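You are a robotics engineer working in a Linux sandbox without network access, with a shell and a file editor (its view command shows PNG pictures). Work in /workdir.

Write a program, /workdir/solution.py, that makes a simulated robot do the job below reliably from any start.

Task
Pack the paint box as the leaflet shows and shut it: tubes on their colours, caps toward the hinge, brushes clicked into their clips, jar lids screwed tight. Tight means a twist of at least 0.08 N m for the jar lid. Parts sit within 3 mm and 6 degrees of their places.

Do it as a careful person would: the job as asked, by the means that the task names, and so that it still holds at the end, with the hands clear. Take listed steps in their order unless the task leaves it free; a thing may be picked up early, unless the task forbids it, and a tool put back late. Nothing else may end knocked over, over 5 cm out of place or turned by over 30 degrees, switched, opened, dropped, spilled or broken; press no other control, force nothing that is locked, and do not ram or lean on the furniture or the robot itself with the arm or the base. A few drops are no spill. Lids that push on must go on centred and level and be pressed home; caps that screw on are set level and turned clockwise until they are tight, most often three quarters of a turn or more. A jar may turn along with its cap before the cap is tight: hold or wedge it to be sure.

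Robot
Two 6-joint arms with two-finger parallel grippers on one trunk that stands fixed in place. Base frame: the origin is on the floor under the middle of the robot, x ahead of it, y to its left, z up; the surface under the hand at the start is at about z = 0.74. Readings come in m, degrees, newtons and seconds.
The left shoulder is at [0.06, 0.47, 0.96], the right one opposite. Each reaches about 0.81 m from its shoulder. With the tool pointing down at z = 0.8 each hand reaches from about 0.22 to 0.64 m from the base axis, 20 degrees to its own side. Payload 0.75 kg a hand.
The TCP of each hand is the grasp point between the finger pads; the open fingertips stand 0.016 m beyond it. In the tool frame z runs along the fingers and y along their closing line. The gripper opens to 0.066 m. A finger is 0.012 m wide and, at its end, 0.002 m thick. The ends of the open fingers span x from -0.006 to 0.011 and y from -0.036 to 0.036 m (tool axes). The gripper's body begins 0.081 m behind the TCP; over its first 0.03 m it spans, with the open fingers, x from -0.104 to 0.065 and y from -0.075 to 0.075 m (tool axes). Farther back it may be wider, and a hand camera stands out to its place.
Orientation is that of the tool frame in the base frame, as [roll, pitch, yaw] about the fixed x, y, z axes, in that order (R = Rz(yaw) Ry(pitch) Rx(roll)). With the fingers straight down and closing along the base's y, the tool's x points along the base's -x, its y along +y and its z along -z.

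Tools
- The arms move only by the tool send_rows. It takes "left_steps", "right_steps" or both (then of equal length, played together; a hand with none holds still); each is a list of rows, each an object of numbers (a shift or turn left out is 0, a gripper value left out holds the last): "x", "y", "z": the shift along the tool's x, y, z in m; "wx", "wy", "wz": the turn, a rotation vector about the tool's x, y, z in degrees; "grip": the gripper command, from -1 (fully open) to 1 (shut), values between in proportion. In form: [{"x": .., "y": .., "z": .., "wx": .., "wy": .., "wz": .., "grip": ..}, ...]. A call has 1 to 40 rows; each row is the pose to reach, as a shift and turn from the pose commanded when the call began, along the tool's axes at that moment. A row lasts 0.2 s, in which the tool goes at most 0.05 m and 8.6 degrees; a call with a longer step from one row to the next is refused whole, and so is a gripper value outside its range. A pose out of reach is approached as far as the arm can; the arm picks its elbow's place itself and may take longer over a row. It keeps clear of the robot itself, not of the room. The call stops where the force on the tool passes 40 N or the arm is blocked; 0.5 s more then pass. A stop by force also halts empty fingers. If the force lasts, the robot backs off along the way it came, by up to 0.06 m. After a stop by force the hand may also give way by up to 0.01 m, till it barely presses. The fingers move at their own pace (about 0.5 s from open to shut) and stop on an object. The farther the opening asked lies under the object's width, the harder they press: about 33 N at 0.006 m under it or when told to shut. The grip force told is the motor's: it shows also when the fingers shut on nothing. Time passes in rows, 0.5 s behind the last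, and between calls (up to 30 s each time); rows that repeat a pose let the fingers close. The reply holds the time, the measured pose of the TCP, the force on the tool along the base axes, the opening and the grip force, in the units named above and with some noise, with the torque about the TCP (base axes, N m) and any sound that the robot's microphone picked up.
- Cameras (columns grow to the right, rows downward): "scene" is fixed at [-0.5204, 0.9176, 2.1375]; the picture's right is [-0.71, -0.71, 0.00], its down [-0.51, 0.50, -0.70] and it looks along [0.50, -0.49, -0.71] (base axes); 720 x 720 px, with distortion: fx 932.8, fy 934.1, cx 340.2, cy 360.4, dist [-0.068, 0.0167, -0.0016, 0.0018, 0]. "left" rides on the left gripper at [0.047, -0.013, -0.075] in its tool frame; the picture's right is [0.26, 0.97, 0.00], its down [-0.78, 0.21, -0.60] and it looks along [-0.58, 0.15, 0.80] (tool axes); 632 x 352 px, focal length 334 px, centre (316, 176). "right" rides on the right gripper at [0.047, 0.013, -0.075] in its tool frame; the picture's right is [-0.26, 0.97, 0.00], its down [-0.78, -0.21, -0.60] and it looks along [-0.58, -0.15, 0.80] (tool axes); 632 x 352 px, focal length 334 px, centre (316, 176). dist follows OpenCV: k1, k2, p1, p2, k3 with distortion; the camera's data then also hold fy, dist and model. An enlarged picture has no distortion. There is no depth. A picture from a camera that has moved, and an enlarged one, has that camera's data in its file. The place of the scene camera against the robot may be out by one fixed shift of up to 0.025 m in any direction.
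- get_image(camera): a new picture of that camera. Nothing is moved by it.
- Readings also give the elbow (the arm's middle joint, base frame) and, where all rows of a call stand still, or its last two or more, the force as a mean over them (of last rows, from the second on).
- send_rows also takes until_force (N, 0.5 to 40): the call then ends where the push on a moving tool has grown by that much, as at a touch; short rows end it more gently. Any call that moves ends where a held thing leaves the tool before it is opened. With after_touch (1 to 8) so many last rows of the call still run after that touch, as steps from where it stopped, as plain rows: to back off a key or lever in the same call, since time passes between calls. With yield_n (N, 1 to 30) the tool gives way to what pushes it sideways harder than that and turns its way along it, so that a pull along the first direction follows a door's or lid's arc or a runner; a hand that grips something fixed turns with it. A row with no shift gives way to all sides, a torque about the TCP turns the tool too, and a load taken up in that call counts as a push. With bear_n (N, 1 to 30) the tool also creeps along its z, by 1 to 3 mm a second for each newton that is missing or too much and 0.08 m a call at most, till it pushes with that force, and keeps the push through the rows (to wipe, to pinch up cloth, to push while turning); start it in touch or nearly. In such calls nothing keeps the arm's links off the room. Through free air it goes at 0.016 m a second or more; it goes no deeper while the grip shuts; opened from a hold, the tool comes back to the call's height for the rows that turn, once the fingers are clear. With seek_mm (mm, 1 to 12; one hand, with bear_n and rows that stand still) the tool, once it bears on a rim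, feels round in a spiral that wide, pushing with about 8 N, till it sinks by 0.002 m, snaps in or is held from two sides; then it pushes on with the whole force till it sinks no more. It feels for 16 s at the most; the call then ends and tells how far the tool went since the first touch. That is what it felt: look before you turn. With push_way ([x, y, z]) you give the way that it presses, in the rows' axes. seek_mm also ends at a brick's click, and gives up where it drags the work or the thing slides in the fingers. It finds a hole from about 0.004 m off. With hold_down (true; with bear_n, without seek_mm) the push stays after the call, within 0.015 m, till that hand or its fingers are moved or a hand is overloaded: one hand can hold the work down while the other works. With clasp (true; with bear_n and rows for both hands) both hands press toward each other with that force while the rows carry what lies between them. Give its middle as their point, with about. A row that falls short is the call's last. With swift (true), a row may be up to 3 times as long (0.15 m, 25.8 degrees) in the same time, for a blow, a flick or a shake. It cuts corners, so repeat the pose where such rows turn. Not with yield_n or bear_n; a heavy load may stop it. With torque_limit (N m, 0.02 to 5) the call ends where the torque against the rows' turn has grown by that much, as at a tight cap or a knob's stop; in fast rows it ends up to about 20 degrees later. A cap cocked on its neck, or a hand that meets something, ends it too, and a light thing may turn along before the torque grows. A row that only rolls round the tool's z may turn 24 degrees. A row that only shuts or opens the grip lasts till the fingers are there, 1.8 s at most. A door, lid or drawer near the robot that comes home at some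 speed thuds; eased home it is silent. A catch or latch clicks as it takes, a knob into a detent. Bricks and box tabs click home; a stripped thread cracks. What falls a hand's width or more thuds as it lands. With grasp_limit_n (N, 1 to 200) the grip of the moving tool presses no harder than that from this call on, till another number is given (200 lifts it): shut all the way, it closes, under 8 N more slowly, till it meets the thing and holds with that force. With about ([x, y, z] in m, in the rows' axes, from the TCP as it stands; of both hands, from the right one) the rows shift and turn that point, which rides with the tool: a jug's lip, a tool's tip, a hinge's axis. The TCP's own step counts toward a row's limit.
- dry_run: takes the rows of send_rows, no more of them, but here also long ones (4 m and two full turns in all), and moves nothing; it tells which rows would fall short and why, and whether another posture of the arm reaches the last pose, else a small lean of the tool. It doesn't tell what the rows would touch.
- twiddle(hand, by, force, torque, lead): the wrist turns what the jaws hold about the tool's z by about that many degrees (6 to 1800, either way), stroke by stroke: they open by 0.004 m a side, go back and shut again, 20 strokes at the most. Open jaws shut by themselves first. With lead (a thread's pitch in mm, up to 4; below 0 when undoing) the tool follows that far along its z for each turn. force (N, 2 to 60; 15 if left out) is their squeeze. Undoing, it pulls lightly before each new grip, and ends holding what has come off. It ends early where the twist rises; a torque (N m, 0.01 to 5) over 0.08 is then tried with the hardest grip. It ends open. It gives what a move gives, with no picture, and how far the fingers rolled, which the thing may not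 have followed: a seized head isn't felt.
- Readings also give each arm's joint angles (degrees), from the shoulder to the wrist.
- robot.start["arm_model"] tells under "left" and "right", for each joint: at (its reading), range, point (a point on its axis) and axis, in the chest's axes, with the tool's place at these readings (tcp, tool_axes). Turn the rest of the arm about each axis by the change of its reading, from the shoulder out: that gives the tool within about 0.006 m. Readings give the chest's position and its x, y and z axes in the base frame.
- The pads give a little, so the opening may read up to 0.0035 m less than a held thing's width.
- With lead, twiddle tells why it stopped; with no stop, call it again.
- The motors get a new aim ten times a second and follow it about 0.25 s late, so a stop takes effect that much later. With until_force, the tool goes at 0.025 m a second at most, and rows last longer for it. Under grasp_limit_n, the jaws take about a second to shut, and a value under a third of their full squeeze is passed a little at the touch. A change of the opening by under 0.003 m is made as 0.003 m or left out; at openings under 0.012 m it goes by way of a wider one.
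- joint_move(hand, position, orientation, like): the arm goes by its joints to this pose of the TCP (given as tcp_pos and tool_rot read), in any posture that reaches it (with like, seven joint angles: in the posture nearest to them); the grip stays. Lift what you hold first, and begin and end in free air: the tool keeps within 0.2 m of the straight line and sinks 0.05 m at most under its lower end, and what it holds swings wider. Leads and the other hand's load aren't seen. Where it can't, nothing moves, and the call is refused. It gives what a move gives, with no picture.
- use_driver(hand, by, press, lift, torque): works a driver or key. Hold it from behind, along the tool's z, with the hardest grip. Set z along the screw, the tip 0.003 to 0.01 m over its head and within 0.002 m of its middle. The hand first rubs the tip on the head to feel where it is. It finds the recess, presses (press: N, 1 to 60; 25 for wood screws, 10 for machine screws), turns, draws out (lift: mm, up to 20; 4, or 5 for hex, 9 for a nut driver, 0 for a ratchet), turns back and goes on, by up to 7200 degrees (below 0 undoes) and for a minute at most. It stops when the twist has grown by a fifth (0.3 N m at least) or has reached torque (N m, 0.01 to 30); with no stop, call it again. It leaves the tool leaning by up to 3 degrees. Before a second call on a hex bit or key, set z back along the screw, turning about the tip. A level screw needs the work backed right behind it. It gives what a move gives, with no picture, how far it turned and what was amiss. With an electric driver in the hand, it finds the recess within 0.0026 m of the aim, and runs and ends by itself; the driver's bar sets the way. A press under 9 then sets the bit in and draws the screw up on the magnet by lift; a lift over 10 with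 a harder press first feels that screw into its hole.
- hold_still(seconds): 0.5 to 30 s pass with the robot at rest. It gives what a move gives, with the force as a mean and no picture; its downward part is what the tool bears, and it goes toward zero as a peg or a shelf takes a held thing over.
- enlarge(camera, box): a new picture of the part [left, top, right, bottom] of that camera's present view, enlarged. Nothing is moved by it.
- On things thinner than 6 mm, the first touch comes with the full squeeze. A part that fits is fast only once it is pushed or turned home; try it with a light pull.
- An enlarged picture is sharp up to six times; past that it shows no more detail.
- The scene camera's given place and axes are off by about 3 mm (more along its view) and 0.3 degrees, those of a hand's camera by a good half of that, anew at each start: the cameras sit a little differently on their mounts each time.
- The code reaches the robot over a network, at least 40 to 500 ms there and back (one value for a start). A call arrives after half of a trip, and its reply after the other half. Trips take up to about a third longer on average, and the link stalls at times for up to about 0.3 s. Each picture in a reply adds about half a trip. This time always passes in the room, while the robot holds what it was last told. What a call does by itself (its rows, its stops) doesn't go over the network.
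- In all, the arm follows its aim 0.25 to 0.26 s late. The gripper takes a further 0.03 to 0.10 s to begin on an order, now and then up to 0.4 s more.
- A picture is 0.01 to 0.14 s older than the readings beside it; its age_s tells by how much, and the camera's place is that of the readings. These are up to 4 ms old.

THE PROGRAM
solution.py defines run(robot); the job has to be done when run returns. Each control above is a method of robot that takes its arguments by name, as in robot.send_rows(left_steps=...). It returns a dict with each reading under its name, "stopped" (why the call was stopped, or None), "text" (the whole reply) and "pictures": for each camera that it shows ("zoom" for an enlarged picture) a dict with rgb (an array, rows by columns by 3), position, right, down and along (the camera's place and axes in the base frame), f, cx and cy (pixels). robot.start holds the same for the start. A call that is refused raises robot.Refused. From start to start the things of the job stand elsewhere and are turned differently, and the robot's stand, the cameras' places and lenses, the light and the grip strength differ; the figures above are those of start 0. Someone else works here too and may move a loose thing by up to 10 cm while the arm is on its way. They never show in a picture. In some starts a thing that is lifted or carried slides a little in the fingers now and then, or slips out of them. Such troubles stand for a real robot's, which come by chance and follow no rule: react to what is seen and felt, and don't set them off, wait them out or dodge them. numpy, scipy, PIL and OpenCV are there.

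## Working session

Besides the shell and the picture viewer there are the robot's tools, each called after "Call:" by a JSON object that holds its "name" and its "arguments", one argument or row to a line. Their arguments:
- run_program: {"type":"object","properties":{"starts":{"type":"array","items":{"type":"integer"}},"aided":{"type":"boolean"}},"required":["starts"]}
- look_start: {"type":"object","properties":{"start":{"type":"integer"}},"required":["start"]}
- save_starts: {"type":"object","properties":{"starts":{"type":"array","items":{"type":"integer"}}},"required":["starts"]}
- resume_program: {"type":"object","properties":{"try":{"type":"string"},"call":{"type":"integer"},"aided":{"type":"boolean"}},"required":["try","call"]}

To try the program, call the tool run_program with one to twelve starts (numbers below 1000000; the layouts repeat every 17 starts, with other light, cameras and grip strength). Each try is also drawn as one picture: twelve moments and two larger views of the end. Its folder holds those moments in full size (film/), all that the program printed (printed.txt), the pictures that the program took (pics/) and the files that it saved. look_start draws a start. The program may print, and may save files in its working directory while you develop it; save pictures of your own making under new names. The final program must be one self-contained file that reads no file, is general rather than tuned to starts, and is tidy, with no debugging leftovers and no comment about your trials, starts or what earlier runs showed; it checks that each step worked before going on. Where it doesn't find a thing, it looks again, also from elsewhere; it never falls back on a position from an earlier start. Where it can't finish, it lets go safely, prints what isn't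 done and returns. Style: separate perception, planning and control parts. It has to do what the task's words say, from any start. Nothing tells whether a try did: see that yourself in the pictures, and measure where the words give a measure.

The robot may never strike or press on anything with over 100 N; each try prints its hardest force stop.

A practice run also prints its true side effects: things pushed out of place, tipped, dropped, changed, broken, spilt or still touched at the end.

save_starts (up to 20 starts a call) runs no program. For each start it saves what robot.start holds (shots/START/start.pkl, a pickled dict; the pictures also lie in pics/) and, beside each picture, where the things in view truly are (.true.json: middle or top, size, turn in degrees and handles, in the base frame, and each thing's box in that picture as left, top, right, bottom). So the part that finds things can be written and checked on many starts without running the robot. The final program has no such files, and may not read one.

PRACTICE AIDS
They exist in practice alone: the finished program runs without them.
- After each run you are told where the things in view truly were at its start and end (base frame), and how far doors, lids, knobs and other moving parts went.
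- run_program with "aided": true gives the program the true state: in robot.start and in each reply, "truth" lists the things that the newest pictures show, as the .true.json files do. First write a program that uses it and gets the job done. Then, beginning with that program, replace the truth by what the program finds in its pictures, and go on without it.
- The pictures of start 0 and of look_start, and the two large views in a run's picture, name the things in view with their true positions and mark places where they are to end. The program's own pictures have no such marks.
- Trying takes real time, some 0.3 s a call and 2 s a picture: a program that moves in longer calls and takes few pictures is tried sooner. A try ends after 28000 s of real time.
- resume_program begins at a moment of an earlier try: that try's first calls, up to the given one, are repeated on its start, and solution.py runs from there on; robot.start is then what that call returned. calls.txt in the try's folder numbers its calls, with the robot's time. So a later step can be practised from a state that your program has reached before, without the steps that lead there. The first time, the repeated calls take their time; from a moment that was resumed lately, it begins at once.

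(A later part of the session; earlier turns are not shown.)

```bash
cd /workdir; cat src/00_geometry.py src/10_shapes.py
```

```text
"""Packs the paint box as its leaflet shows and shuts it.

Lengths are in millimetres and angles in degrees; a pose is a 4 x 4 matrix in the base frame.
The file has five parts: geometry and shapes, perception, planning, control, and the job.
"""
import collections
import contextlib
import copy
import dataclasses
import functools
import heapq
import itertools
import math
import re
from dataclasses import dataclass

import cv2
import numpy as np
from scipy import ndimage
from scipy.spatial import ConvexHull
from scipy.spatial.transform import Rotation

# ======================================================================================
# Geometry
# ======================================================================================

X, Y, Z = np.eye(3)
DOWN = np.diag([-1.0, 1.0, -1.0])
TABLE = 740.0
SIDES = ("left", "right")
OUTWARD = {"left": 1, "right": -1}


class Trouble(Exception):
    """A step did not work; it may be tried anew after a fresh look."""


class OutOfReach(Trouble):
    """The robot could not go all the way that it was told."""


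def turn(vector):
    """The rotation matrix of a rotation vector."""
    return cv2.Rodrigues(np.radians(np.asarray(vector, float)))[0]


def turn_of(rotation):
    """The rotation vector of a rotation matrix."""
    return Rotation.from_matrix(rotation[:3, :3]).as_rotvec(degrees=True)


def pose(place=(0, 0, 0), rotation=None):
    result = np.eye(4)
    result[:3, 3] = place
    if rotation is not None:
        result[:3, :3] = rotation
    return result


def level_pose(x, y, z, yaw):
    return pose((x, y, z), turn(Z * yaw))


HALF_TURN = level_pose(0, 0, 0, 180)


def yaw_of(frame):
    return math.degrees(math.atan2(frame[1, 0] - frame[0, 1], frame[0, 0] + frame[1, 1]))


def levelled(frame, z=None):
    return level_pose(*frame[:2, 3], frame[2, 3] if z is None else z, yaw_of(frame))


def rolled(frame, angle):
    """A pose turned about its own y axis."""
    return frame @ pose(rotation=turn(Y * angle))


def tilt_of(frame):
    return angle_between(frame[:3, 2], Z)


def roll_of(frame):
    return -math.degrees(math.asin(frame[2, 0]))


def inverse(frame):
    return pose(-frame[:3, :3].T @ frame[:3, 3], frame[:3, :3].T)


def apply(frame, points):
    return np.asarray(points, float) @ frame[:3, :3].T + frame[:3, 3]


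def shifted(frame, shift):
    return pose(frame[:3, 3] + shift, frame[:3, :3])


def motion(six):
    """The pose of a shift and a rotation vector."""
    return pose(six[:3], turn(six[3:]))


def six_of(frame):
    return np.r_[frame[:3, 3], turn_of(frame)]


def between(start, end, share):
    return start @ motion(six_of(inverse(start) @ end) * share)


def gap(first, second):
    """Distance and angle between two poses."""
    six = six_of(inverse(first) @ second)
    return norm(six[:3]), norm(six[3:])


def is_near(first, second, distance, angle):
    return bool(np.all(np.less(gap(first, second), (distance, angle))))


def grid(*axes):
    return np.stack(np.meshgrid(*axes, indexing="ij"), -1).reshape(-1, len(axes))


def first_of(entry):
    return entry[0]


def norm(vectors):
    return np.linalg.norm(vectors, axis=-1)


def unit(vectors):
    return vectors / np.maximum(norm(vectors), 1e-12)[..., None]


def wrap(angle, period=360.0):
    return (angle + period / 2) % period - period / 2


def angle_between(first, second):
    return math.degrees(math.acos(np.clip(unit(first) @ unit(second), -1, 1)))


SHOULDER = {"left": np.array([60.0, 470.0, 960.0]), "right": np.array([60.0, -470.0, 960.0])}
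UPPER_ARM = np.array([60.0, 0.0, 300.0])
FOREARM = 300.0
HAND_LENGTH = 200.0
JOINT_LOW = np.array([-170.0, -60.0, 22.0, -115.0, 14.0, -168.0])
JOINT_HIGH = np.array([170.0, 68.5, 165.0, 115.0, 121.0, 168.0])


def arm_frames(side, joints):
    """Elbow, wrist and tool pose at joints (swing, shoulder, elbow, roll, pitch, spin)."""
    upper = turn(Z * joints[0]) @ turn(Y * joints[1])
    fore = upper @ turn(Y * joints[2])
    hand = fore @ turn(Z * joints[3]) @ turn(Y * joints[4]) @ turn(Z * joints[5])
    elbow = SHOULDER[side] + upper @ UPPER_ARM
    wrist = elbow + fore[:, 2] * FOREARM
    return elbow, wrist, pose(wrist + hand[:, 2] * HAND_LENGTH, hand)


def tool_at(side, joints):
    return arm_frames(side, joints)[2]


def joints_at(side, tool):
    """The elbow-up joints for a tool pose; the arm is stretched if the pose is too far."""
    wrist = tool[:3, 3] - tool[:3, 2] * HAND_LENGTH - SHOULDER[side]
    upper, offset = norm(UPPER_ARM), math.atan2(UPPER_ARM[0], UPPER_ARM[2])
    cosine = (wrist @ wrist - upper ** 2 - FOREARM ** 2) / (2 * upper * FOREARM)
    bend = math.acos(min(1.0, max(-1.0, cosine)))
    lean = math.atan2(math.hypot(wrist[0], wrist[1]), wrist[2])
    lean -= math.atan2(FOREARM * math.sin(bend), upper + FOREARM * math.cos(bend))
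    arm = np.degrees([math.atan2(wrist[1], wrist[0]), lean - offset, bend + offset])
    hand = (turn(Z * arm[0]) @ turn(Y * (arm[1] + arm[2]))).T @ tool[:3, :3]
    return np.r_[arm, np.degrees([math.atan2(hand[1, 2], hand[0, 2]),
                                  math.acos(min(1.0, max(-1.0, hand[2, 2]))),
                                  math.atan2(hand[2, 1], -hand[2, 0])])]


def joint_room(joints):
    """Degrees left to the nearest limit of the working range; negative outside it."""
    return min((joints - JOINT_LOW).min(), (JOINT_HIGH - joints).min())


# ======================================================================================
# Shapes. The box's own frame lies under its middle: x toward the jars, y toward the hinge.
# A part's own frame lies in its middle; a tube's cap is at +y, a brush's bristles are at +x.
# ======================================================================================

COLOURS = {
    "table": (99, 121, 147), "wood": (200, 168, 126), "floor": (155, 127, 94), "brass": (145, 102, 32),
    "brown": (85, 58, 42), "white": (195, 195, 195), "yellow": (198, 172, 48), "orange": (188, 106, 44),
    "red": (168, 56, 52), "purple": (99, 60, 144), "blue": (56, 80, 168), "green": (49, 118, 81),
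    "black": (54, 56, 59), "metal": (145, 145, 145), "amber": (152, 94, 41), "cream": (229, 214, 155),
    "teal": (38, 74, 86), "bristle": (198, 180, 143), "paper": (222, 222, 222), "print": (190, 190, 190)}
TUBE_COLOURS = ("white", "yellow", "orange", "red", "purple", "blue", "green")
BRUSH_RADIUS = {"red": 3.5, "blue": 4.5, "black": 5.5}
SLOT_X = -125.0 + 33.0 * np.arange(7)
TUBE_PLAY = (-2.4, 3.0)
RESTING_ROLLS = (0, 30, -30)
TIPPED = pose(0.4 * Z, turn(10.5 * X))
CLIP_X = (-67.0, 13.0)
CLIP_Y = 26.1 + 27.0 * np.arange(3)
POCKETS = ((117.0, -67.0, 17.6), (117.0, -14.0, 17.6), (117.0, 55.0, 25.6))
POCKETED = ("tin", "jar")
BOX_HALF = (148.0, 110.5)
FLOOR, DIVIDER_TOP, POCKET_TOP, RIM, REST_HEIGHT = 8.0, 17.0, 19.0, 36.0, 12.0
LID_TIGHT, THREAD_LENGTH, THREAD_PITCH = 41.8, 5.7, 3.0
HINGE = np.array([0.0, 111.3, RIM])
COVER_OPEN = 105.0
PAD = np.array([3.2, 0.0, 16.0])
WIDE = 66.0


@dataclass(eq=False)
class Piece:
    """A convex piece of a thing, of one colour."""
    corners: np.ndarray
    colour: str


class Shape:
    """Convex pieces with their faces and edges."""

    def __init__(self, pieces):
        self.pieces = pieces
        planes, self.first_plane, edges = [], [], []
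        for piece in pieces:
            hull = ConvexHull(piece.corners)
            self.first_plane.append(sum(map(len, planes)))
            planes.append(np.unique(hull.equations.round(5), axis=0))
            for face, neighbours in enumerate(hull.neighbors):
                for corner, other in enumerate(neighbours):
                    normals = hull.equations[[face, other], :3]
                    if other > face and normals[0] @ normals[1] < 0.99999:
                        edges.append(np.r_[piece.corners[np.delete(hull.simplices[face], corner)], normals])
        self.planes, self.edges = np.concatenate(planes).astype(np.float32), np.array(edges)
        self.piece_of_plane = np.repeat(np.arange(len(pieces)), [len(faces) for faces in planes])
        self.colours = np.array([list(COLOURS).index(piece.colour) for piece in pieces])
        self.corners = np.concatenate([piece.corners for piece in pieces])
        self.half = np.abs(self.corners).max(0)
        self.radius = norm(self.corners).max()
        self.bounds = np.array([(piece.corners.min(0), piece.corners.max(0)) for piece in pieces])

    def cast(self, eye, rays):
        """How far each ray goes till it meets the shape, with the colour and the normal there."""
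        slope = rays.astype(np.float32) @ self.planes[:, :3].T + np.float32(1e-12)
        far = -(self.planes[:, :3] @ eye.astype(np.float32) + self.planes[:, 3]) / slope
        entries = np.where(slope < 0, far, -np.inf)
        enter = np.maximum.reduceat(entries, self.first_plane, axis=1)
        leave = np.minimum.reduceat(np.where(slope > 0, far, np.inf), self.first_plane, axis=1)
        enter[(enter > leave) | (enter < 0)] = np.inf
        piece = enter.argmin(1)
        plane = np.where(self.piece_of_plane == piece[:, None], entries, -np.inf).argmax(1)
        return enter.min(1), self.colours[piece], self.planes[plane, :3]


def block(xs, ys, zs, colour):
    return Piece(np.array(list(itertools.product(xs, ys, zs)), float), colour)


def rounded_block(half_x, half_y, zs, bevels, colour):
    """A block with bevelled upright edges and a bevel below and above."""
    corners = []
    for z, way, bevel in zip(zs, (1, -1), bevels):
        for sx, sy in itertools.product((-1, 1), (-1, 1)):
            corners += [(sx * half_x, sy * (half_y - 2), z + way * bevel),
                        (sx * (half_x - 2), sy * half_y, z + way * bevel),
                        (sx * (half_x - 2), sy * (half_y - 2), z)]
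    return Piece(np.array(corners), colour)


def round_piece(axis, sections, colour, count=20):
    """A piece through elliptic sections (place along the axis, half width, half height)."""
    angles = np.arange(count) * 2 * np.pi / count
    rings = [np.insert(np.c_[width * np.cos(angles), height * np.sin(angles)], axis, at, axis=1)
             for at, width, height in sections]
    return Piece(np.concatenate(rings), colour)


def walls(x, y, half_x, half_y, thickness, zs):
    """Four walls round an opening."""
    outer_x, outer_y = half_x + thickness, half_y + thickness
    return [wall for s in (-1, 1) for wall in (
        block((x + s * half_x, x + s * outer_x), (y - outer_y, y + outer_y), zs, "wood"),
        block((x - outer_x, x + outer_x), (y + s * half_y, y + s * outer_y), zs, "wood"))]


def tube_shape(colour):
    return Shape([block((-13.3, 13.3), (-49, -44), (-0.8, 0.8), "metal"),
                  round_piece(1, ((-44, 13.3, 1.0), (-38.7, 12.6, 2.5)), "white"),
                  round_piece(1, ((-38.7, 12.6, 2.5), (-10, 9.8, 8.4)), colour),
                  round_piece(1, ((-10, 9.8, 8.4), (-1.3, 9.5, 9.5)), "white"),
                  round_piece(1, ((-1.3, 9.5, 9.5), (30, 9.5, 9.5)), colour),
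                  round_piece(1, ((30, 9.5, 9.5), (35, 4.5, 4.5)), "metal"),
                  round_piece(1, ((36.5, 7, 7), (49, 6, 6)), colour),
                  block((-4.5, 4.5), (6, 28.5), (8, 9.6), "print")])


def brush_shape(colour):
    r = BRUSH_RADIUS[colour]
    return Shape([round_piece(0, ((-105, 0.55 * r, 0.55 * r), (-52.5, r, r), (52, r, r)), colour, 16),
                  round_piece(0, ((52, r, r), (82.3, 0.9 * r, 0.9 * r)), "metal", 16),
                  round_piece(0, ((82.3, 0.85 * r, 0.85 * r), (104.3, 0.55 * r, 0.55 * r)), "bristle", 16)])


def cover_at(angle):
    """The pose of the box's lid in the box's frame."""
    return pose(HINGE, turn(-X * angle)) @ pose(-HINGE)


def moved_pieces(frame, pieces):
    return [Piece(apply(frame, piece.corners), piece.colour) for piece in pieces]


JAR = Shape([rounded_block(16.75, 16.75, (-17.8, 8), (1.8, 1.8), "amber"),
             round_piece(2, ((8, 13.8, 13.8), (16.7, 13.8, 13.8), (18, 12.5, 12.5)), "amber", 32),
             round_piece(2, ((17, 11.15, 11.15), (18.1, 11.15, 11.15)), "cream", 32),
             block((-17.2, 17.2), (-12.5, 12.5), (-11, 3), "print"),
             block((-12.5, 12.5), (-17.2, 17.2), (-11, 3), "print")])
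TIN = Shape([rounded_block(16.6, 24.8, (-19, 11), (1.6, 0), "teal"),
             rounded_block(16.8, 25, (11, 19), (0, 1.6), "metal"),
             block((-9.1, 9.1), (-18.2, 18.2), (18, 19.2), "paper"), block((-6, 6), (-16, 16), (18, 19.3), "print")])
LID = Shape([round_piece(2, ((-5, 17, 17), (4.3, 17, 17), (5, 16.3, 16.3)), "black", 32)])
REST = Shape([block((x - 5, x + 5), (-55, 55), (0, 12), "white") for x in (-40, 40)]
             + [block((x - 5, x + 5), (y - 5, y + 5), (12, 19), "white")
                for x in (-40, 40) for y in (-50, -16.7, 16.7, 50)] + [block((-35, 35), (-8, 8), (0, 4), "white")])
BOX_SOLID = (walls(0, 0, 140, 102.5, 8, (0, RIM))
             + [block((-140, 140), (-102.5, 102.5), (0, FLOOR), "floor"),
                block((-140, 89), (1.25, 6.25), (FLOOR, 22), "wood")]
             + [block((x + 15, x + 18), (-102.5, 1.25), (FLOOR, DIVIDER_TOP), "wood") for x in SLOT_X]
             + [wall for x, y, half in POCKETS for wall in walls(x, y, 17.6, half, 3, (FLOOR, POCKET_TOP))]
             + [block((x - 4, x + 4), (y - r - 2.3, y + r + 2.3), (FLOOR, 23 + r), "brass")
                for x in CLIP_X for y, r in zip(CLIP_Y, BRUSH_RADIUS.values())]
             + [block((-48, 48), (-132, -110.5), (14, 24), "brown")])
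BOX = Shape(BOX_SOLID
            + [block((x - 10, x + 10), (-84.9, -19.9), (FLOOR, 8.35), c) for x, c in zip(SLOT_X, TUBE_COLOURS)]
            + [block((x - 11, x + 11), (1.25, 6.25), (22, 22.4), c) for x, c in zip(SLOT_X, TUBE_COLOURS)]
            + [block((-53, -1), (y - 5, y + 5), (FLOOR, 8.35), c) for y, c in zip(CLIP_Y, BRUSH_RADIUS)])
COVER = Shape(walls(0, 0, 140, 102.5, 8, (RIM, 56))
              + [block((-148, 148), (-110.5, 110.5), (54, 60), "wood"),
                 block((-14, 14), (-122, -110.5), (44, 56), "brass")])
OPEN_BOX = Shape(BOX.pieces + moved_pieces(cover_at(COVER_OPEN), COVER.pieces))
BOX_HULL, COVER_HULL = (Shape([block((-148, 148), (-110.5, 110.5), zs, "wood")]) for zs in ((0, RIM), (RIM, 60)))
SHUT_BOX = Shape(BOX_SOLID[:4] + BOX_SOLID[-1:] + COVER.pieces)

# The straight outlines of a finger (outer edge, inner edge, tip) and the body behind them;
# y counts outward from the pad.
FINGER_LINES = np.array([[(8.44, 1.97, 16), (18.99, 24.38, -36)], [(-1.51, -0.05, 16), (-21.22, 5.32, -40)],
                         [(8.44, -0.04, 16.14), (-1.51, -0.04, 16.14)]])
FINGER_ROOT = np.array([(x, y, z) for y in (6, 38) for x, z in ((18, -38), (24, -42), (27, -50), (28, -66), (-34, -66))]
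                       + [(-21, 6, -38), (-21, 24, -38)], float)


@functools.lru_cache(maxsize=200)
def hand_balls(opening):
    """Balls (x, y, z, radius) that cover the hand, with a margin that grows away from the tips."""
    balls = []
    for up in (0, 3, 6, 10, 14, 19, 25, 32, 40, 48, 56, 68, 80):
        xs = np.linspace(-1.5 - 0.352 * up, np.interp(up, (0, 52, 64), (8.4, 19, 30)), 3)
        for spread in (0.095 * up, np.interp(up, (0, 52, 62), (2, 24.4, 38))):
            balls += [(x, s * (opening / 2 + spread), PAD[2] - up, 0.05 * up) for x in xs for s in (-1, 1)]
    balls += [(x, y, -89, 22) for x in (-20, 16) for y in (-61, -41, -20, 0, 20, 41, 61)]
    balls += [(50, y, -83, 22) for y in (-20, 0, 20)]
    balls += [(x, y, z, 24) for x in (-98, -76) for y in (-9, 9) for z in (-116, -130)]
    balls += [(-45, 0, -135, 28), (0, 0, -120, 40), (0, 0, -160, 40), (0, 0, -200, 40)]
    return np.array(balls, float)


def arm_balls(side, joints, hand):
    """The hand's balls and those of the forearm, in the base frame."""
    elbow, wrist, tool = arm_frames(side, joints)
    forearm = np.c_[wrist + np.outer(np.linspace(0.1, 1, 8), elbow - wrist), np.full(8, 40.0)]
    return np.r_[np.c_[apply(tool, hand[:, :3]), hand[:, 3]], forearm]


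def whole_arm_balls(side, joints, opening):
    """Balls that cover an arm from its foot to its fingertips."""
    shoulder, upper = SHOULDER[side], turn(Z * joints[0]) @ turn(Y * joints[1])
    middles = np.r_[shoulder - np.outer(range(0, 250, 50), Z), shoulder + np.outer(range(40, 310, 43), upper[:, 2]),
                    [shoulder + upper @ UPPER_ARM]]
    return np.r_[arm_balls(side, joints, hand_balls(opening)), np.c_[middles, np.full(len(middles), 50.0)]]
```

```bash
cd /workdir; cat src/20_vision.py src/25_things.py
```

```text
# ======================================================================================
# Perception: pictures, and fitting shapes to them
# ======================================================================================

PALETTE = np.array(list(COLOURS.values()), float)
COLOUR = {name: index for index, name in enumerate(COLOURS)}
MOUNT = {side: pose((47.1, -12.4 * s, -75.2), turn(Z * (90 - 14.84 * s)) @ turn(X * -36.62))
         for side, s in zip(SIDES, (1, -1))}


def tint_of(rgb):
    """Two numbers for the hue and strength of a colour, and one for its brightness."""
    return np.log(rgb + 14.0) @ np.array([[0.707, 0.408, 0.333], [-0.707, 0.408, 0.333], [0, -0.816, 0.333]], rgb.dtype)


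def cast_into(eye, rays, bodies):
    """Depth, colour, normal and body (-1: the table) that each ray meets first; bodies are (shape, pose)."""
    depth = np.minimum((TABLE - eye[2]) / np.minimum(rays[:, 2], -1e-6), 1e5)
    colour, body, normal = np.full(len(rays), COLOUR["table"]), np.full(len(rays), -1), np.tile(Z, (len(rays), 1))
    for index, (shape, frame) in enumerate(bodies):
        near = np.flatnonzero(norm(np.cross(rays, frame[:3, 3] - eye)) < shape.radius)
        if len(near):
            far, paint, facing = shape.cast(apply(inverse(frame), eye), rays[near] @ frame[:3, :3])
            hit = far < depth[near]
            depth[near[hit]], colour[near[hit]], body[near[hit]] = far[hit], paint[hit], index
            normal[near[hit]] = facing[hit] @ frame[:3, :3].T
    return depth, colour, normal, body


def shaded(colour, normal):
    return PALETTE[colour] * (0.66 + 0.34 * np.clip(normal[:, 2:], 0, 1))


class View:
    """A picture with its camera's pose and a mask of the pixels that the robot doesn't hide."""

    def __init__(self, picture, camera):
        self.rgb = np.asarray(picture["rgb"], np.float32)
        self.camera, self.focal = camera, float(picture["f"])
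        self.centre = np.array([picture["cx"], picture["cy"]], float) - 0.5
        self.size = np.array(self.rgb.shape[1::-1])
        self.free = np.zeros(self.rgb.shape[:2], np.uint8)
        self.free[3:-3, 3:-3] = 1
        self.gain, self.odds = np.ones(3, np.float32), None
        self.side = self.tool = self.box = None

    @property
    def eye(self):
        return self.camera[:3, 3]

    def project(self, points):
        local = (points - self.eye) @ self.camera[:3, :3]
        return local[..., :2] / np.maximum(local[..., 2:], 3.0) * self.focal + self.centre

    def rays(self, pixels):
        return unit(np.c_[(pixels - self.centre) / self.focal, np.ones(len(pixels))] @ self.camera[:3, :3].T)

    def on_level(self, pixels, height):
        rays = self.rays(pixels)
        return self.eye + rays * ((height - self.eye[2]) / np.minimum(rays[:, 2:], -1e-3))

    def index(self, pixels):
        """Row and column of each pixel; those outside land on the masked border."""
        whole = np.clip(pixels + 0.5, 0, self.size - 1).astype(np.intp)
        return whole[..., 1], whole[..., 0]

    def shows(self, points):
        return self.free[self.index(self.project(points))] > 0

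    def hide_fingers(self, tool, opening):
        for points, s in itertools.product((FINGER_LINES.reshape(-1, 3), FINGER_ROOT), (1, -1)):
            if points is not FINGER_ROOT:
                points = np.r_[points, [(19, 5, -36), (-21, 24, -40)]]
            pixels = self.project(apply(tool, (points + Y * opening / 2) * (1, s, 1)))
            outline = cv2.convexHull(pixels.astype(np.int32))
            cv2.fillConvexPoly(self.free, outline, 0)
            cv2.polylines(self.free, [outline], True, 0, 7)

    def hide_balls(self, balls):
        depth = (balls[:, :3] - self.eye) @ self.camera[:3, 2]
        for pixel, radius, far in zip(self.project(balls[:, :3]), balls[:, 3], depth):
            if far > 60:
                cv2.circle(self.free, tuple(map(int, pixel)), int((radius + 12) * self.focal / far), 0, -1)

    def balance(self, world):
        """Takes out exposure and colour cast by the table and the wood in view."""
        pixels = grid(*(np.linspace(8, size - 8, 26) for size in self.size))
        pixels = pixels[self.free[self.index(pixels)] > 0]
        rays = self.rays(pixels)
        depth, colour, normal, _ = cast_into(self.eye, rays, world.bodies())
        known = world.on_table(self.eye + rays * depth[:, None]) & (colour <= COLOUR["floor"])
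        if known.sum() >= 12:
            ratios = np.log(shaded(colour, normal) / (self.rgb[self.index(pixels)] + 1))[known]
            brightness = ratios.mean(1, keepdims=True)
            cast = np.clip(np.median(ratios - brightness, axis=0), -0.25, 0.25)
            self.gain = np.exp(np.median(brightness) + cast).astype(np.float32)

    def likeness(self):
        """For each pixel and colour of the palette, how well they agree (0 to 1)."""
        if self.odds is None:
            tints = tint_of(cv2.GaussianBlur(self.rgb, (0, 0), 0.8) * self.gain)
            misfit = np.empty((len(PALETTE),) + self.free.shape, np.float32)
            for index, tint in enumerate(tint_of(PALETTE)):
                strength = norm(tint[:2])
                hue = unit(tint[:2] + 1e-6)
                axes = np.array([[*hue, 0], [-hue[1], hue[0], 0], [0, 0, 1]])
                spread = (0.08 + 0.17 * strength, 0.07 + 0.08 * strength, 0.45)
                misfit[index] = (((tints - tint.astype(np.float32)) @ (axes.T / spread).astype(np.float32)) ** 2).sum(2)
            self.odds = np.exp(-0.25 * (misfit - np.minimum(misfit.min(0), 8)))
        return self.odds


@dataclass
class Outline:
    """Points on the edges of a shape that should show, in its own frame, and what to expect across them.
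    The edges of a paper label aren't sure to show, as the metal round it may shine as brightly."""
    points: np.ndarray
    across: np.ndarray
    contrast: np.ndarray
    sure: np.ndarray


def outline_of(view, shape, frame, others):
    start, end, first, second = shape.edges.transpose(1, 0, 2)
    sight = apply(inverse(frame), view.eye) - start
    front, back = (sight * first).sum(1) > 0, (sight * second).sum(1) > 0
    useful = (front != back) | (front & ((first * second).sum(1) < 0.5))
    start, end = start[useful], end[useful]
    marks = np.r_[0, np.cumsum(norm(end - start))]
    spacing = max(4 * norm(frame[:3, 3] - view.eye) / view.focal, marks[-1] / 5000)
    along = np.arange(spacing / 2, marks[-1], spacing)
    edge = np.searchsorted(marks, along) - 1
    tangent = unit(end - start)[edge]
    points = start[edge] + tangent * (along - marks[edge])[:, None]
    shown = np.flatnonzero(view.shows(apply(frame, points)))
    shown = shown[::len(shown) // 1500 + 1]
    points, tangent = points[shown], tangent[shown]

    bodies = [(shape, frame)] + others
    sight = apply(frame, points) - view.eye
    pixels = view.project(apply(frame, points))
    run = view.project(apply(frame, points + 0.1 * tangent)) - pixels
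    across = unit(run[:, ::-1] * (-1, 1))
    seen = cast_into(view.eye, unit(sight), bodies)[0] > norm(sight) - 1.0
    points, pixels, across = points[seen], pixels[seen], across[seen]
    sides = [cast_into(view.eye, view.rays(pixels + s * 1.2 * across), bodies) for s in (-1, 1)]
    before, after = (shaded(colour, normal) for _, colour, normal, _ in sides)
    contrast, grey = after - before, unit(after + before)
    telling = contrast - 0.65 * grey * (contrast * grey).sum(1, keepdims=True)
    good = ((norm(contrast) > 48) | (norm(telling) > 30)) & ((sides[0][3] == 0) | (sides[1][3] == 0))
    good &= (sides[0][1] != sides[1][1]) | (sides[0][1] == COLOUR["wood"])
    for _, colour, _, _ in sides:
        good &= ~np.isin(colour, (COLOUR["print"], COLOUR["brass"], COLOUR["brown"]))
    hue = (tint_of(after) - tint_of(before))[:, :2]
    hue = unit(hue) * (norm(hue) > 0.2)[:, None]
    sure = (sides[0][1] != COLOUR["paper"]) & (sides[1][1] != COLOUR["paper"])
    return Outline(points[good], across[good], np.c_[unit(telling), hue][good], sure[good])


def edge_profiles(view, pixels, across, contrast, reach):
    """The strength of the expected edge at each half pixel across it, by its contrast in colour or, where a
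    shadow upsets that, in hue alone. The robot's pixels count as none."""
    offsets = np.arange(-reach - 1.5, reach + 1.6, 0.5)
    line = pixels[:, None] + across[:, None] * offsets[:, None]
    side = (across[:, ::-1] * (-1, 1))[:, None]
    colours = sum(cv2.remap(view.rgb, (line + s * side).astype(np.float32), None, cv2.INTER_LINEAR,
                            borderMode=cv2.BORDER_REPLICATE) for s in (-1.2, 0, 1.2)) * view.gain / 3
    colours = np.concatenate([colours, 55 * tint_of(colours)[..., :2]], axis=2)
    slope = 2 * ndimage.gaussian_filter1d(colours, 1.6, axis=1, order=1, mode="nearest")
    matches = []
    for part, least in ((slice(0, 3), 0.45), (slice(3, 5), 0.8)):
        matching = (slope[..., part] * contrast[:, None, part]).sum(2)
        matches.append(matching * np.clip(matching / (norm(slope[..., part]) + 1e-6) / least, 0, 1))
    return offsets, np.maximum(*matches) * view.free[view.index(line)]


def strongest(offsets, profiles, reach):
    """Where each profile has its best peak, near ones preferred, and how strong that is."""
    inner = profiles[:, 1:-1]
    peaks = (inner >= profiles[:, :-2]) & (inner > profiles[:, 2:])
    worth = np.sqrt(np.maximum(inner, 0)) * peaks * np.exp(-0.5 * (offsets[1:-1] / reach) ** 2)
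    rows, best = np.arange(len(profiles)), worth.argmax(1) + 1
    before, peak, after = (profiles[rows, best + step] for step in (-1, 0, 1))
    finer = 0.25 * (before - after) / np.minimum(before - 2 * peak + after, -1e-6)
    return offsets[best] + np.clip(finer, -0.3, 0.3), peak * (worth.max(1) > 0)


def edge_rates(view, frame, points, across):
    """How many pixels each edge point goes across its edge for a unit of each of the six motions."""
    local = apply(inverse(view.camera) @ frame, points)
    push = np.c_[across, -(across * local[:, :2]).sum(1) / local[:, 2]] * view.focal / local[:, 2:]
    push = push @ view.camera[:3, :3].T @ frame[:3, :3]
    return np.c_[push, np.radians(np.cross(points, push))]


def firm_rates(view, frame, outline):
    """The edge rates, but an edge that runs almost along x or y tells nothing of the place along that axis."""
    rates = edge_rates(view, frame, outline.points, outline.across)
    rates[:, :2] *= np.abs(rates[:, :2]) > 0.13 * norm(rates[:, :3])[:, None]
    return rates


@dataclass
class Fit:
    """A pose found in a picture, the share and number of edge points that support it, and its covariance."""
    pose: np.ndarray
    support: float = 0.0
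    count: int = 0
    spread: np.ndarray = None


def best_shift(view, frame, outline, slack):
    """The shift along x and y and the turn about z, within the slack, that best lines the edges up."""
    rates = firm_rates(view, frame, outline)[:, [0, 1, 5]]
    typical = np.percentile(np.abs(rates), 97, axis=0) + 1e-6
    tries = grid(*(np.linspace(-far, far, 2 * int(min(far * rate / 1.5, most)) + 1) * (far * rate >= 1.5)
                   for far, rate, most in zip(slack, typical, (12, 12, 5))))
    pick = slice(None, None, len(rates) // 300 + 1)
    moves = tries @ rates[pick].T
    reach = min(math.ceil(np.abs(moves).max()), 70)
    pixels = view.project(apply(frame, outline.points[pick]))
    offsets, profiles = edge_profiles(view, pixels, outline.across[pick], outline.contrast[pick], reach)
    worth = ndimage.gaussian_filter1d(ndimage.maximum_filter1d(np.tanh(profiles / 12), 3, axis=1), 2, axis=1)
    columns = np.clip(np.round((moves - offsets[0]) * 2).astype(int), 0, len(offsets) - 1)
    scores = worth[np.arange(len(worth)), columns].mean(1) - 0.02 * ((tries / (np.array(slack) + 1e-6)) ** 2).sum(1)
    x, y, yaw = tries[scores.argmax()]
    return frame @ level_pose(x, y, 0, yaw)


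def spread_of(sigmas, axes=np.eye(3)):
    """The covariance of shifts along and turns about the given axes."""
    both = np.kron(np.eye(2), axes)
    return both @ np.diag(np.square(sigmas)) @ both.T


def fit_edges(view, shape, guess, spread, others=(), slack=None):
    """Fits a shape's edges. The spread is the covariance of the guess, in the shape's own axes."""
    frame, others, prior = guess, list(others), np.linalg.inv(spread)
    outline = outline_of(view, shape, frame, others)
    if slack is not None and len(outline.points) >= 8:
        frame = best_shift(view, frame, outline, slack)
    for reach, afresh in ((7, slack is not None), (4, False), (3, True), (2, False)):
        if afresh:
            outline = outline_of(view, shape, frame, others)
        if len(outline.points) < 8:
            return Fit(guess)
        pixels = view.project(apply(frame, outline.points))
        offsets, strength = strongest(*edge_profiles(view, pixels, outline.across, outline.contrast, reach), reach)
        found = pixels + outline.across * offsets[:, None]
        trust = np.clip((strength - 2) / 6, 0, 1) * min(1.0, 150 / len(pixels)) / 1.5
        for _ in range(4):
            miss = ((found - view.project(apply(frame, outline.points))) * outline.across).sum(1)
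            rates = firm_rates(view, frame, outline)
            weighted = rates.T * trust / (1 + (miss / (0.35 * reach)) ** 2)
            weight = weighted @ rates
            pull = weighted @ miss - prior @ six_of(inverse(guess) @ frame)
            frame = frame @ motion(np.linalg.solve(weight + prior, pull))
    agree = (np.abs(miss) < 1.6) & (strength > 3)
    return Fit(frame, agree.sum() / max((agree | outline.sure).sum(), 1), len(miss), np.linalg.inv(weight + prior))


def fit_mount(picture, side, opening):
    """The pose of a hand's camera in the tool frame, from the outlines of its fingers, and the share that agree."""
    view = View(picture, MOUNT[side])
    points, ways, spans = [], [], ((0.06, 0.42), (0.05, 0.7), (0.25, 0.75))
    for s, ((start, end), span) in itertools.product((1, -1), zip(FINGER_LINES, spans)):
        shares = np.linspace(*span, 20 if span[0] < 0.2 else 8)[:, None]
        points.append((start + shares * (end - start) + Y * opening / 2) * (1, s, 1))
        run = np.diff(view.project(points[-1][[0, -1]]), axis=0)[0]
        way = unit(run[::-1] * (-1, 1))
        inside = view.project(np.array([0, s * (opening / 2 + 7), -8]))
        ways.append(np.tile(way * np.sign(way @ (view.project(points[-1][0]) - inside)), (len(shares), 1)))
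    points, ways, frame = np.concatenate(points), np.concatenate(ways), np.eye(4)
    view.rgb, brighter = np.minimum(view.rgb, 130), np.tile((0.577, 0.577, 0.577, 0, 0), (len(points), 1))
    for reach in (24, 16, 9, 5, 3):
        pixels = view.project(apply(frame, points))
        offsets, profiles = edge_profiles(view, pixels, ways, brighter, reach)
        behind = view.rgb[view.index(pixels[:, None] + ways[:, None] * (offsets[:, None] - 4))].mean(2)
        offsets, strength = strongest(offsets, profiles * (behind < 85), reach)
        found = pixels + ways * offsets[:, None]
        for _ in range(5):
            miss = ((found - view.project(apply(frame, points))) * ways).sum(1)
            rates = edge_rates(view, frame, points, ways)[:, :3]
            weighted = rates.T * (strength > 4) / (1 + (miss / (0.2 * reach)) ** 2)
            pull = weighted @ miss - 0.3 * frame[:3, 3]
            frame = shifted(frame, np.linalg.solve(weighted @ rates + 0.3 * np.eye(3), pull))
    return inverse(frame) @ MOUNT[side], float(np.mean((np.abs(miss) < 0.8) & (strength > 4)))


@dataclass(eq=False)
class Thing:
    """Something on the table. Its pose is None till it is found; doubt is how far off that pose may be."""
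    kind: str
    colour: str
    shape: Shape
    height: float
    period: float
    steps: tuple
    pose: np.ndarray = None
    doubt: float = math.inf
    last: np.ndarray = None
    seat: np.ndarray = None
    in_box: np.ndarray = None
    tries: int = 0
    packed: bool = False
    strokes: int = 0
    tight: bool = False

    def __str__(self):
        return f"{self.colour} {self.kind}" if self.kind in ("tube", "brush") else self.kind


def new_thing(kind, colour=None):
    """A thing with the height of its middle over what it lies on, its symmetry and its search steps."""
    if kind == "tube":
        return Thing(kind, colour, tube_shape(colour), 9.3, 360, (3.5, 5, 10))
    if kind == "brush":
        return Thing(kind, colour, brush_shape(colour), BRUSH_RADIUS[colour], 360, (7, 2.5, 3))
    return Thing(kind, *{"jar": ("amber", JAR, 18, 90, (4, 4, 15)), "tin": ("metal", TIN, 19, 180, (4, 4, 15)),
                         "lid": ("black", LID, 5, 1, (3, 3, 1)), "rest": ("white", REST, 0, 180, (5, 5, 6)),
                         "box": ("wood", OPEN_BOX, 0, 360, (12, 12, 8))}[kind])


SCATTER = (np.arange(1, 601)[:, None] * np.array([0.8191725, 0.6710436, 0.5497005])) % 1


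def colour_scores(view, thing, frame, shifts, others):
    """How well the picture's colours fit the thing at each shift, and what share of it shows there."""
    shape, own = thing.shape, COLOUR[thing.colour]
    low, high = shape.corners.min(0), shape.corners.max(0)
    rim = np.array([1, 1, 0]) * max(6.0, 0.25 * shape.half[:2].min())
    aims = apply(frame, low - rim + SCATTER[:600 if shape.radius > 80 else 300] * (high - low + 2 * rim))
    rays = unit(aims - view.eye)
    depth, colour, _, body = cast_into(view.eye, rays, [(shape, frame)])
    points = np.where(body[:, None] == 0, view.eye + rays * depth[:, None], aims)
    whole = ((body == 0) & (colour != COLOUR["print"])).sum()
    far, behind, _, _ = cast_into(view.eye, rays, others)
    keep = (colour != COLOUR["print"]) & (far > norm(points - view.eye) - 4)
    points, colour, behind, inside = points[keep], colour[keep], behind[keep], body[keep] == 0
    rows, columns = view.index(view.project(points.astype(np.float32) + shifts[:, None]))
    free = view.free[rows, columns]
    odds = view.likeness()[np.where(inside, colour, own), rows, columns] * free

    def mean(values, weights, doubt):
        return values @ weights / (free @ weights + doubt * weights.sum() + 1e-6)
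    within = mean(odds, inside / np.sqrt(np.bincount(colour, minlength=len(COLOURS))[colour] + 4.0), 0.06)
    within *= np.clip(mean(odds, 1.0 * (inside & (colour == own)), 0.02) / 0.55, 0, 1)
    spill = mean(odds + 0.1 * free, 1.0 * (~inside & (behind != own)), 0)
    bare = 1 - mean(free - view.likeness()[COLOUR["table"], rows, columns] * free,
                    1.0 * (~inside & (behind == COLOUR["table"])), 0.1)
    return within * (1.08 - 0.8 * spill) * np.clip(0.3 + 1.4 * bare, 0, 1), free @ (1.0 * inside) / max(whole, 1)


def colour_score(view, thing, frame, others):
    (score,), (share,) = colour_scores(view, thing, frame, np.zeros((1, 3)), others)
    return score, share


def match_colours(view, thing, frame, reach, others=(), finer=1.0):
    """The best pose within reach (x, y, turn) of the frame by colours alone, with its score."""
    best, steps = (0.0, frame), np.array(thing.steps) * finer
    axes = [np.arange(-(far // step), far // step + 1) * step for far, step in zip(reach, steps)]
    for yaw in axes[2][np.abs(axes[2]) <= thing.period / 2]:
        turned = frame @ level_pose(0, 0, 0, yaw)
        shifts = (grid(*axes[:2]) @ turned[:3, :2].T).astype(np.float32)
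        scores, shares = colour_scores(view, thing, turned, shifts, list(others))
        scores = scores * np.clip(0.3 + 1.2 * shares, 0, 1)
        if scores.max() > best[0]:
            best = (float(scores.max()), shifted(turned, shifts[scores.argmax()]))
    return best


def label_roll(view, frame):
    """How far a tube has rolled, by the side on which its label differs from the bare ring next to it;
    None if the label doesn't show."""
    frame, angles = levelled(frame), np.arange(-64, 65, 4.0)
    normals = np.sin(np.radians(angles))[:, None, None] * X + np.cos(np.radians(angles))[:, None, None] * Z
    points = apply(frame, 9.5 * normals + np.outer(np.r_[1.5, 2.5, 3.5, 9:26], Y))
    facing = ((normals @ frame[:3, :3].T) * unit(view.eye - points)).sum(2) > 0.25
    shown = (view.shows(points) & facing).all(1)
    tints = tint_of(cv2.remap(view.rgb, view.project(points).astype(np.float32), None, cv2.INTER_LINEAR))
    marked = norm(tints[:, 3:] - tints[:, :3].mean(1, keepdims=True)).mean(1) * shown
    worth = ndimage.uniform_filter1d(marked, 9, mode="constant")
    if worth.max() < 0.12 or shown[np.abs(angles) <= 36].mean() < 0.85:
        return None
    return float(np.average(angles, weights=marked ** 2 * (np.abs(angles - angles[worth.argmax()]) <= 24)))


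CELL = 4.0
CELLS = grid(np.arange(196, 840, CELL), np.arange(-720, 720, CELL)).reshape(161, 360, 2)


def at_level(places, height):
    return np.concatenate([places, np.full(places.shape[:-1] + (1,), height)], axis=-1)


def seeds_for(view, thing, cells, level, count, amid):
    """Up to so many places among the given cells that show the thing's colour best, amid another colour."""
    rows, columns = view.index(view.project(at_level(CELLS, level + thing.shape.half[2] * 0.7)))
    free = view.free[rows, columns].astype(np.float32)
    odds, ground = view.likeness()[[COLOUR[thing.colour], COLOUR[amid]]][:, rows, columns] * free
    blur = (4 if thing.kind == "brush" else 8) / CELL
    worth = ndimage.gaussian_filter(odds * cells, blur, mode="constant")
    worth -= 0.8 * ndimage.gaussian_filter(odds, 4 * blur, mode="nearest")
    worth *= np.clip(3 * ndimage.gaussian_filter(ground, 7) / (ndimage.gaussian_filter(free, 7) + 0.01), 0, 1)
    seeds = []
    while len(seeds) < count and worth.max() > 0.12:
        seeds.append(CELLS[np.unravel_index(worth.argmax(), worth.shape)])
        worth[norm(CELLS - seeds[-1]) < min(60, thing.shape.radius * 1.2)] = 0
    return seeds


def search(view, thing, cells, level, others=(), count=4, amid="table"):
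    """Likely poses of the thing with its middle at that level, the best first, with their scores."""
    found = []
    reach = np.maximum(thing.shape.half[:2] * 0.85, thing.steps[:2])
    for seed in seeds_for(view, thing, cells, level, count, amid):
        score, frame = match_colours(view, thing, level_pose(*seed, level, 0), (*reach, 180), others)
        if score > 0.12:
            found.append(match_colours(view, thing, frame, 1.01 * np.array(thing.steps), others, 1 / 3))
    return sorted(found, key=lambda entry: -entry[0])


def footprint_distance(shape, frame, places):
    """How far places (x, y) lie outside the rectangle under a shape; negative inside."""
    corners = shape.corners @ (turn(-Z * yaw_of(frame)) @ frame[:3, :3]).T
    low, high = corners.min(0)[:2], corners.max(0)[:2]
    local = (places - frame[:2, 3]) @ turn(Z * yaw_of(frame))[:2, :2]
    beyond = np.maximum(low - local, local - high)
    return norm(np.maximum(beyond, 0)) + np.minimum(beyond.max(-1), 0)
```

```bash
cd /workdir; sed -n 1,300p src/30_world.py
```

```text
class Calibration:
    """How the arms truly lie against their readings, learnt from pictures of the box, and the box's place.

    For each arm the state holds joint offsets, a shift of its base and an offset of its tool.
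    """
    ARM = {"left": slice(0, 15), "right": slice(15, 30)}
    BOX = slice(30, 33)

    def __init__(self):
        self.state = np.zeros(33)
        self.spread = np.diag(np.square(([1.5] * 6 + [1, 1, 2] + [0.7] * 3 + [0.25] * 3) * 2 + [30, 30, 5]))
        self.mount = dict(MOUNT)

    @property
    def box(self):
        x, y, yaw = self.state[self.BOX]
        return level_pose(x, y, TABLE, yaw)

    def tool(self, side, joints, state=None):
        """The true pose of the tool at these read joints."""
        errors = (self.state if state is None else state)[self.ARM[side]]
        return shifted(tool_at(side, joints + errors[:6]), errors[6:9]) @ motion(errors[9:])

    def joints(self, side, tool):
        """The read joints at which the tool truly has this pose."""
        errors = self.state[self.ARM[side]]
        joints = joints_at(side, shifted(tool @ inverse(motion(errors[9:])), -errors[6:9]))
        return joints - errors[:6]

    def put_box(self, frame, shift, angle):
        self.state[self.BOX] = *frame[:2, 3], yaw_of(frame)
        self.spread[self.BOX] = self.spread[:, self.BOX] = 0
        self.loosen_box(shift, angle)

    def loosen_box(self, shift, angle):
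        self.spread[self.BOX, self.BOX] += np.diag(np.square([shift, shift, angle]))

    def rates(self, side, joints):
        """The box's pose in the tool frame, and how it changes with the state."""
        def seen(state):
            x, y, yaw = state[self.BOX]
            return inverse(self.tool(side, joints, state)) @ level_pose(x, y, TABLE, yaw)
        now, rates = seen(self.state), np.zeros((6, 33))
        for k in np.r_[self.ARM[side], self.BOX]:
            rates[:, k] = six_of(inverse(now) @ seen(self.state + 0.01 * np.eye(33)[k])) / 0.01
        return now, rates

    def noise(self, side, rates):
        at_tool = rates[:, self.ARM[side]][:, 9:]
        return at_tool @ spread_of([0.35] * 3 + [0.1] * 3) @ at_tool.T

    def box_spread(self, side, joints):
        """The covariance, in the box's axes, of where that hand will see the box."""
        _, rates = self.rates(side, joints)
        return rates @ self.spread @ rates.T + self.noise(side, rates)

    def learn(self, side, joints, fit):
        """Takes in a sight of the box, unless it is at odds with what is known."""
        seen, before = inverse(self.tool(side, joints)) @ fit.pose, self.state
        for _ in range(3):
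            expected, rates = self.rates(side, joints)
            surprise = six_of(inverse(expected) @ seen) + rates @ (self.state - before)
            weight = np.linalg.inv(rates @ self.spread @ rates.T + self.noise(side, rates) + 2 * fit.spread)
            gain = self.spread @ rates.T @ weight
            self.state = before + gain @ surprise
        if surprise @ weight @ surprise > 30:
            self.state = before
            return False
        self.spread = self.spread - gain @ rates @ self.spread
        self.spread = (self.spread + self.spread.T) / 2
        return True


class World:
    """What is known of the table and the things on it."""

    def __init__(self):
        self.calibration = Calibration()
        self.box, self.rest = new_thing("box"), new_thing("rest")
        self.cover = COVER_OPEN
        self.tubes = [new_thing("tube", colour) for colour in TUBE_COLOURS]
        self.brushes = [new_thing("brush", colour) for colour in BRUSH_RADIUS]
        self.tin = new_thing("tin")
        self.jars = [new_thing("jar"), new_thing("jar")]
        self.lids = [new_thing("lid"), new_thing("lid")]
        self.parts = self.tubes + self.brushes + [self.tin] + self.jars + self.lids
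        for tube, x in zip(self.tubes, SLOT_X):
            tube.seat = pose((x, -50.8, 17.5))
        for brush, y in zip(self.brushes, CLIP_Y):
            brush.seat = pose((-27, y, 21 + BRUSH_RADIUS[brush.colour]))
        for part, (x, y, _) in zip(self.jars + [self.tin], POCKETS):
            part.seat = pose((x, y, FLOOR + part.height))
        for lid, (x, y, _) in zip(self.lids, POCKETS):
            lid.seat = pose((x, y, LID_TIGHT + THREAD_LENGTH))
        self.clear = np.zeros(CELLS.shape[:2], bool)
        self.clutter = ~self.clear
        self.edge, self.sightings = 215.0, np.zeros((2, len(CELLS)))
        self.unseen = self.on_table(CELLS).astype(float)

    def on_table(self, points, margin=0.0):
        """Whether points lie over the part of the table that the arms can work on, or within a margin of it."""
        x, y = points[..., 0], points[..., 1]
        return (x > self.edge - margin) & (x < max(730.0, self.edge + 440) + margin) & (np.abs(y) < 620 + margin)

    def note_table(self, shown, bare):
        """The table's near edge is the nearest row of cells in which a good share has shown its colour."""
        self.sightings += np.array([shown, bare])[..., np.abs(CELLS[0, :, 1]) < 600].sum(2)
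        rows = ndimage.binary_opening(self.sightings[1] > 0.25 * self.sightings[0] + 10, np.ones(6))
        if rows.any():
            self.edge = CELLS[rows.argmax(), 0, 0]
        if self.sightings[0, max(rows.argmax() - 5, 0)] > 60:
            self.unseen[CELLS[..., 0] < self.edge + 10] = 0
        self.mark_clear(bare | (footprint_distance(OPEN_BOX, self.box.pose, CELLS) < 50))

    def put_box(self, frame):
        self.box.pose = frame
        for part in self.parts:
            if part.in_box is not None:
                part.pose = frame @ part.in_box

    def put(self, thing, frame, doubt=math.inf):
        """Notes a thing's pose (None: it is lost). What lies in the box moves with it from then on."""
        thing.last = thing.last if thing.pose is None else thing.pose
        thing.pose, thing.doubt, thing.in_box = frame, doubt, None
        thing.packed &= frame is not None
        if frame is not None and (np.abs(apply(inverse(self.box.pose), frame[:3, 3])[:2]) < BOX_HALF).all():
            thing.in_box = inverse(self.box.pose) @ frame
        elif doubt < 15:
            near = footprint_distance(thing.shape, frame, CELLS) < 24
            self.unseen[near] = 0
            self.mark_clear(near)

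    def put_in_hand(self, thing, frame):
        thing.pose, thing.doubt, thing.in_box, thing.packed, thing.strokes = frame, math.inf, None, False, 0

    def mark_clear(self, cells):
        """Clutter is what has never been seen to be bare table or to lie by a known thing."""
        self.clear |= cells
        self.clutter = ndimage.binary_opening(~self.clear & (CELLS[..., 0] > self.edge + 20), np.ones((7, 7)))

    def put_rest(self):
        """The rest lies under the brushes, with the middle one over its middle."""
        frames = np.array([brush.pose for brush in self.brushes if brush.doubt < 15])
        if len(frames) == 3 and all(norm(frames[:, :3, 3] - frames[:, :3, 3].mean(0)) < 45):
            self.put(self.rest, level_pose(*frames[:, :2, 3].mean(0), TABLE, yaw_of(frames.sum(0))), 5)

    def places_beside(self, thing, level):
        """For a brush, the free notches of the rest beside another brush that lies on it."""
        lying = [brush.pose for brush in self.brushes if brush.pose is not None and brush.in_box is None]
        if thing.kind != "brush" or not lying:
            return []
        places = [levelled(lying[0] @ pose(Y * 33.3 * notch), level) for notch in (1, -1, 2, -2)]
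        return [place for place in places if all(gap(place, other)[0] > 20 for other in lying)]

    def level_of(self, thing, frame):
        """The height of a thing's middle by what it lies on at that place; None if it is astray in the box."""
        place = apply(inverse(self.box.pose), frame[:3, 3])
        if (np.abs(place[:2]) < BOX_HALF).all():
            seated = norm((place - thing.seat[:3, 3])[:2]) < 7 and not (thing.kind in POCKETED and tilt_of(frame) > 10)
            lowest = thing.seat[2, 3] - THREAD_LENGTH * (thing.kind == "lid")
            return TABLE + np.clip(place[2], lowest, thing.seat[2, 3]) if seated else None
        on_rest = self.rest.pose is None or footprint_distance(REST, self.rest.pose, frame[:2, 3]) < 0
        return TABLE + thing.height + REST_HEIGHT * (thing.kind == "brush" and on_rest)

    def with_box_at(self, frame):
        """A copy of the world in which the box stands elsewhere, and nothing lies there before it."""
        other = copy.copy(self)
        other.box, other.rest, *other.parts = map(copy.copy, [self.box, self.rest] + self.parts)
        other.put_box(frame)
        for part in other.known(other.rest):
            if part.in_box is None and footprint_distance(BOX, frame, part.pose[:2, 3]) < 25:
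                part.pose = None
        return other

    def known(self, *skipped):
        return [thing for thing in [self.rest] + self.parts if thing.pose is not None and thing not in skipped]

    def twins_of(self, thing):
        return [other for other in self.known(thing) if (other.kind, other.colour) == (thing.kind, thing.colour)]

    def cousins_of(self, thing):
        """The parts that differ from a thing only by their colour."""
        return [other for other in self.parts if other.kind == thing.kind and other.colour != thing.colour]

    def bodies(self, *skipped):
        """The shape and pose of all that is known."""
        bodies = [(thing.shape, thing.pose) for thing in self.known(*skipped)]
        if self.box.pose is not None:
            bodies.append((COVER, self.box.pose @ cover_at(self.cover)))
            if self.box not in skipped:
                bodies.append((BOX, self.box.pose))
        return bodies


def in_seat(thing):
    """Whether a thing has been seen in its seat: with room to spare at first, within bounds after many tries."""
    if thing.in_box is None or thing.doubt > 8:
        return False
    off = inverse(thing.seat) @ thing.in_box
    x, y, z = off[:3, 3]
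    if thing.kind == "lid":
        return math.hypot(x, y) < 3 and z < 5
    distance, angle, tilt = (2.6, 4.5, 6) if thing.tries < 11 else (3.2, 6, 45)
    if thing.kind == "tube":
        y = np.clip(y + 0.25, *TUBE_PLAY)
        distance -= 0.5 * (thing.tries < 5 and not thing.packed)
    turned = abs(wrap(yaw_of(off), thing.period))
    return math.hypot(x, y) < distance and z < 3 and turned < angle and tilt_of(off) < tilt


def in_slot(thing):
    """Whether a thing is a tube that lies in its own slot, be it rolled to one side or tipped on to its flat end."""
    if thing.kind != "tube" or thing.in_box is None:
        return False
    off = inverse(thing.seat) @ thing.in_box
    return norm(off[:3, 3]) < 7 and abs(yaw_of(off)) < 10


def is_cocked(thing):
    """Whether a thing is a lid that has slid to one side on its jar's neck, where it lies tilted."""
    if thing.kind != "lid" or thing.in_box is None:
        return False
    return 3 <= norm((thing.in_box - thing.seat)[:2, 3]) < 9 and thing.in_box[2, 3] > RIM


def over_jar(world, lid):
    """A lid's pose if it were level on its jar, which has a little play in its pocket."""
    off = np.clip(lid.in_box[:2, 3] - lid.seat[:2, 3], -0.6, 0.6)
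    return world.box.pose @ level_pose(*(lid.seat[:2, 3] + off), lid.in_box[2, 3], yaw_of(lid.in_box))


TABLE_MIDDLE, ANYWHERE = level_pose(470, 0, TABLE, 0), (270, 270, 180)


class Eyes:
    """Takes pictures and keeps the world up to date from them."""

    def __init__(self, link, world):
        self.link, self.world, self.calibration = link, world, world.calibration
        self.masks, self.scene_shift = {}, np.zeros(3)
        self.sighting, self.hands_saw_box = None, False

    def robot_balls(self, side):
        return whole_arm_balls(side, self.link.joints(side), self.link.opening(side))

    def overview(self):
        picture = self.link.start["pictures"]["scene"]
        return View(picture, camera_of(picture))

    def share_hidden(self, side, joints):
        """How much of the table's middle an arm at these joints would hide from the fixed camera."""
        view = self.overview()
        view.hide_balls(whole_arm_balls(side, joints, WIDE))
        return 1 - view.shows(grid(np.arange(260, 700, 30), np.arange(-210, 280, 30), (TABLE, TABLE + 120))).mean()

    def calibrate_mount(self, side):
        picture = self.link.picture(side)
        mount, agreement = fit_mount(picture, side, self.link.opening(side))
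        self.calibration.mount[side] = mount if agreement > 0.5 else MOUNT[side]
        self.masks[side] = View(picture, self.calibration.mount[side])
        self.masks[side].hide_fingers(np.eye(4), WIDE)
        return agreement > 0.8

    def hand_view(self, side):
        tool = self.calibration.tool(side, self.link.joints(side))
        view = View(self.link.picture(side), tool @ self.calibration.mount[side])
        view.side, view.tool = side, tool
        view.hide_fingers(tool, self.link.opening(side))
        view.hide_balls(self.robot_balls(SIDES[side == "left"]))
        view.balance(self.world)
        return view

    def scene_view(self, middle, radius):
        """An enlarged picture, from the fixed camera, of the table round a place."""
        overview = self.overview()
        ring = np.array([turn(Z * angle) @ (radius, 0, z) for angle, z in grid(range(0, 360, 45), (0, 150))])
        pixels = overview.project(ring + (*middle[:2], TABLE))
        size = min(np.ptp(pixels, axis=0).max(), overview.size.min())
        corner = np.clip((pixels.min(0) + pixels.max(0) - size) / 2, 0, overview.size - size)
        picture = self.link.enlarged("scene", np.r_[corner, corner + size])
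        view = View(picture, shifted(camera_of(picture), self.scene_shift))
        for side in SIDES:
            view.hide_balls(self.robot_balls(side))
        view.balance(self.world)
        return view

    def search_box(self, view, frame, reach, sigmas):
        """The best fit of the box within reach (x, y, turn) of a frame. A full turn is searched sector by sector."""
        world, fits = self.world, []
        model = dataclasses.replace(world.box, shape=OPEN_BOX if world.cover else SHUT_BOX)
        for yaw in range(0, 360, 60) if reach[2] == 180 else (0,):
            fit = Fit(frame @ level_pose(0, 0, 0, yaw))
            if any(reach):
                _, guess = match_colours(view, model, fit.pose, (*reach[:2], min(reach[2], 36)), finer=1.5)
                fit = Fit(match_colours(view, model, guess, (19, 19, 13), finer=0.5)[1])
            for _ in range(1 + any(reach)):
                contents = [(part.shape, fit.pose @ part.in_box) for part in world.parts if part.in_box is not None]
                fit = fit_edges(view, model.shape, fit.pose, spread_of(sigmas), contents, (12, 12, 5))
```

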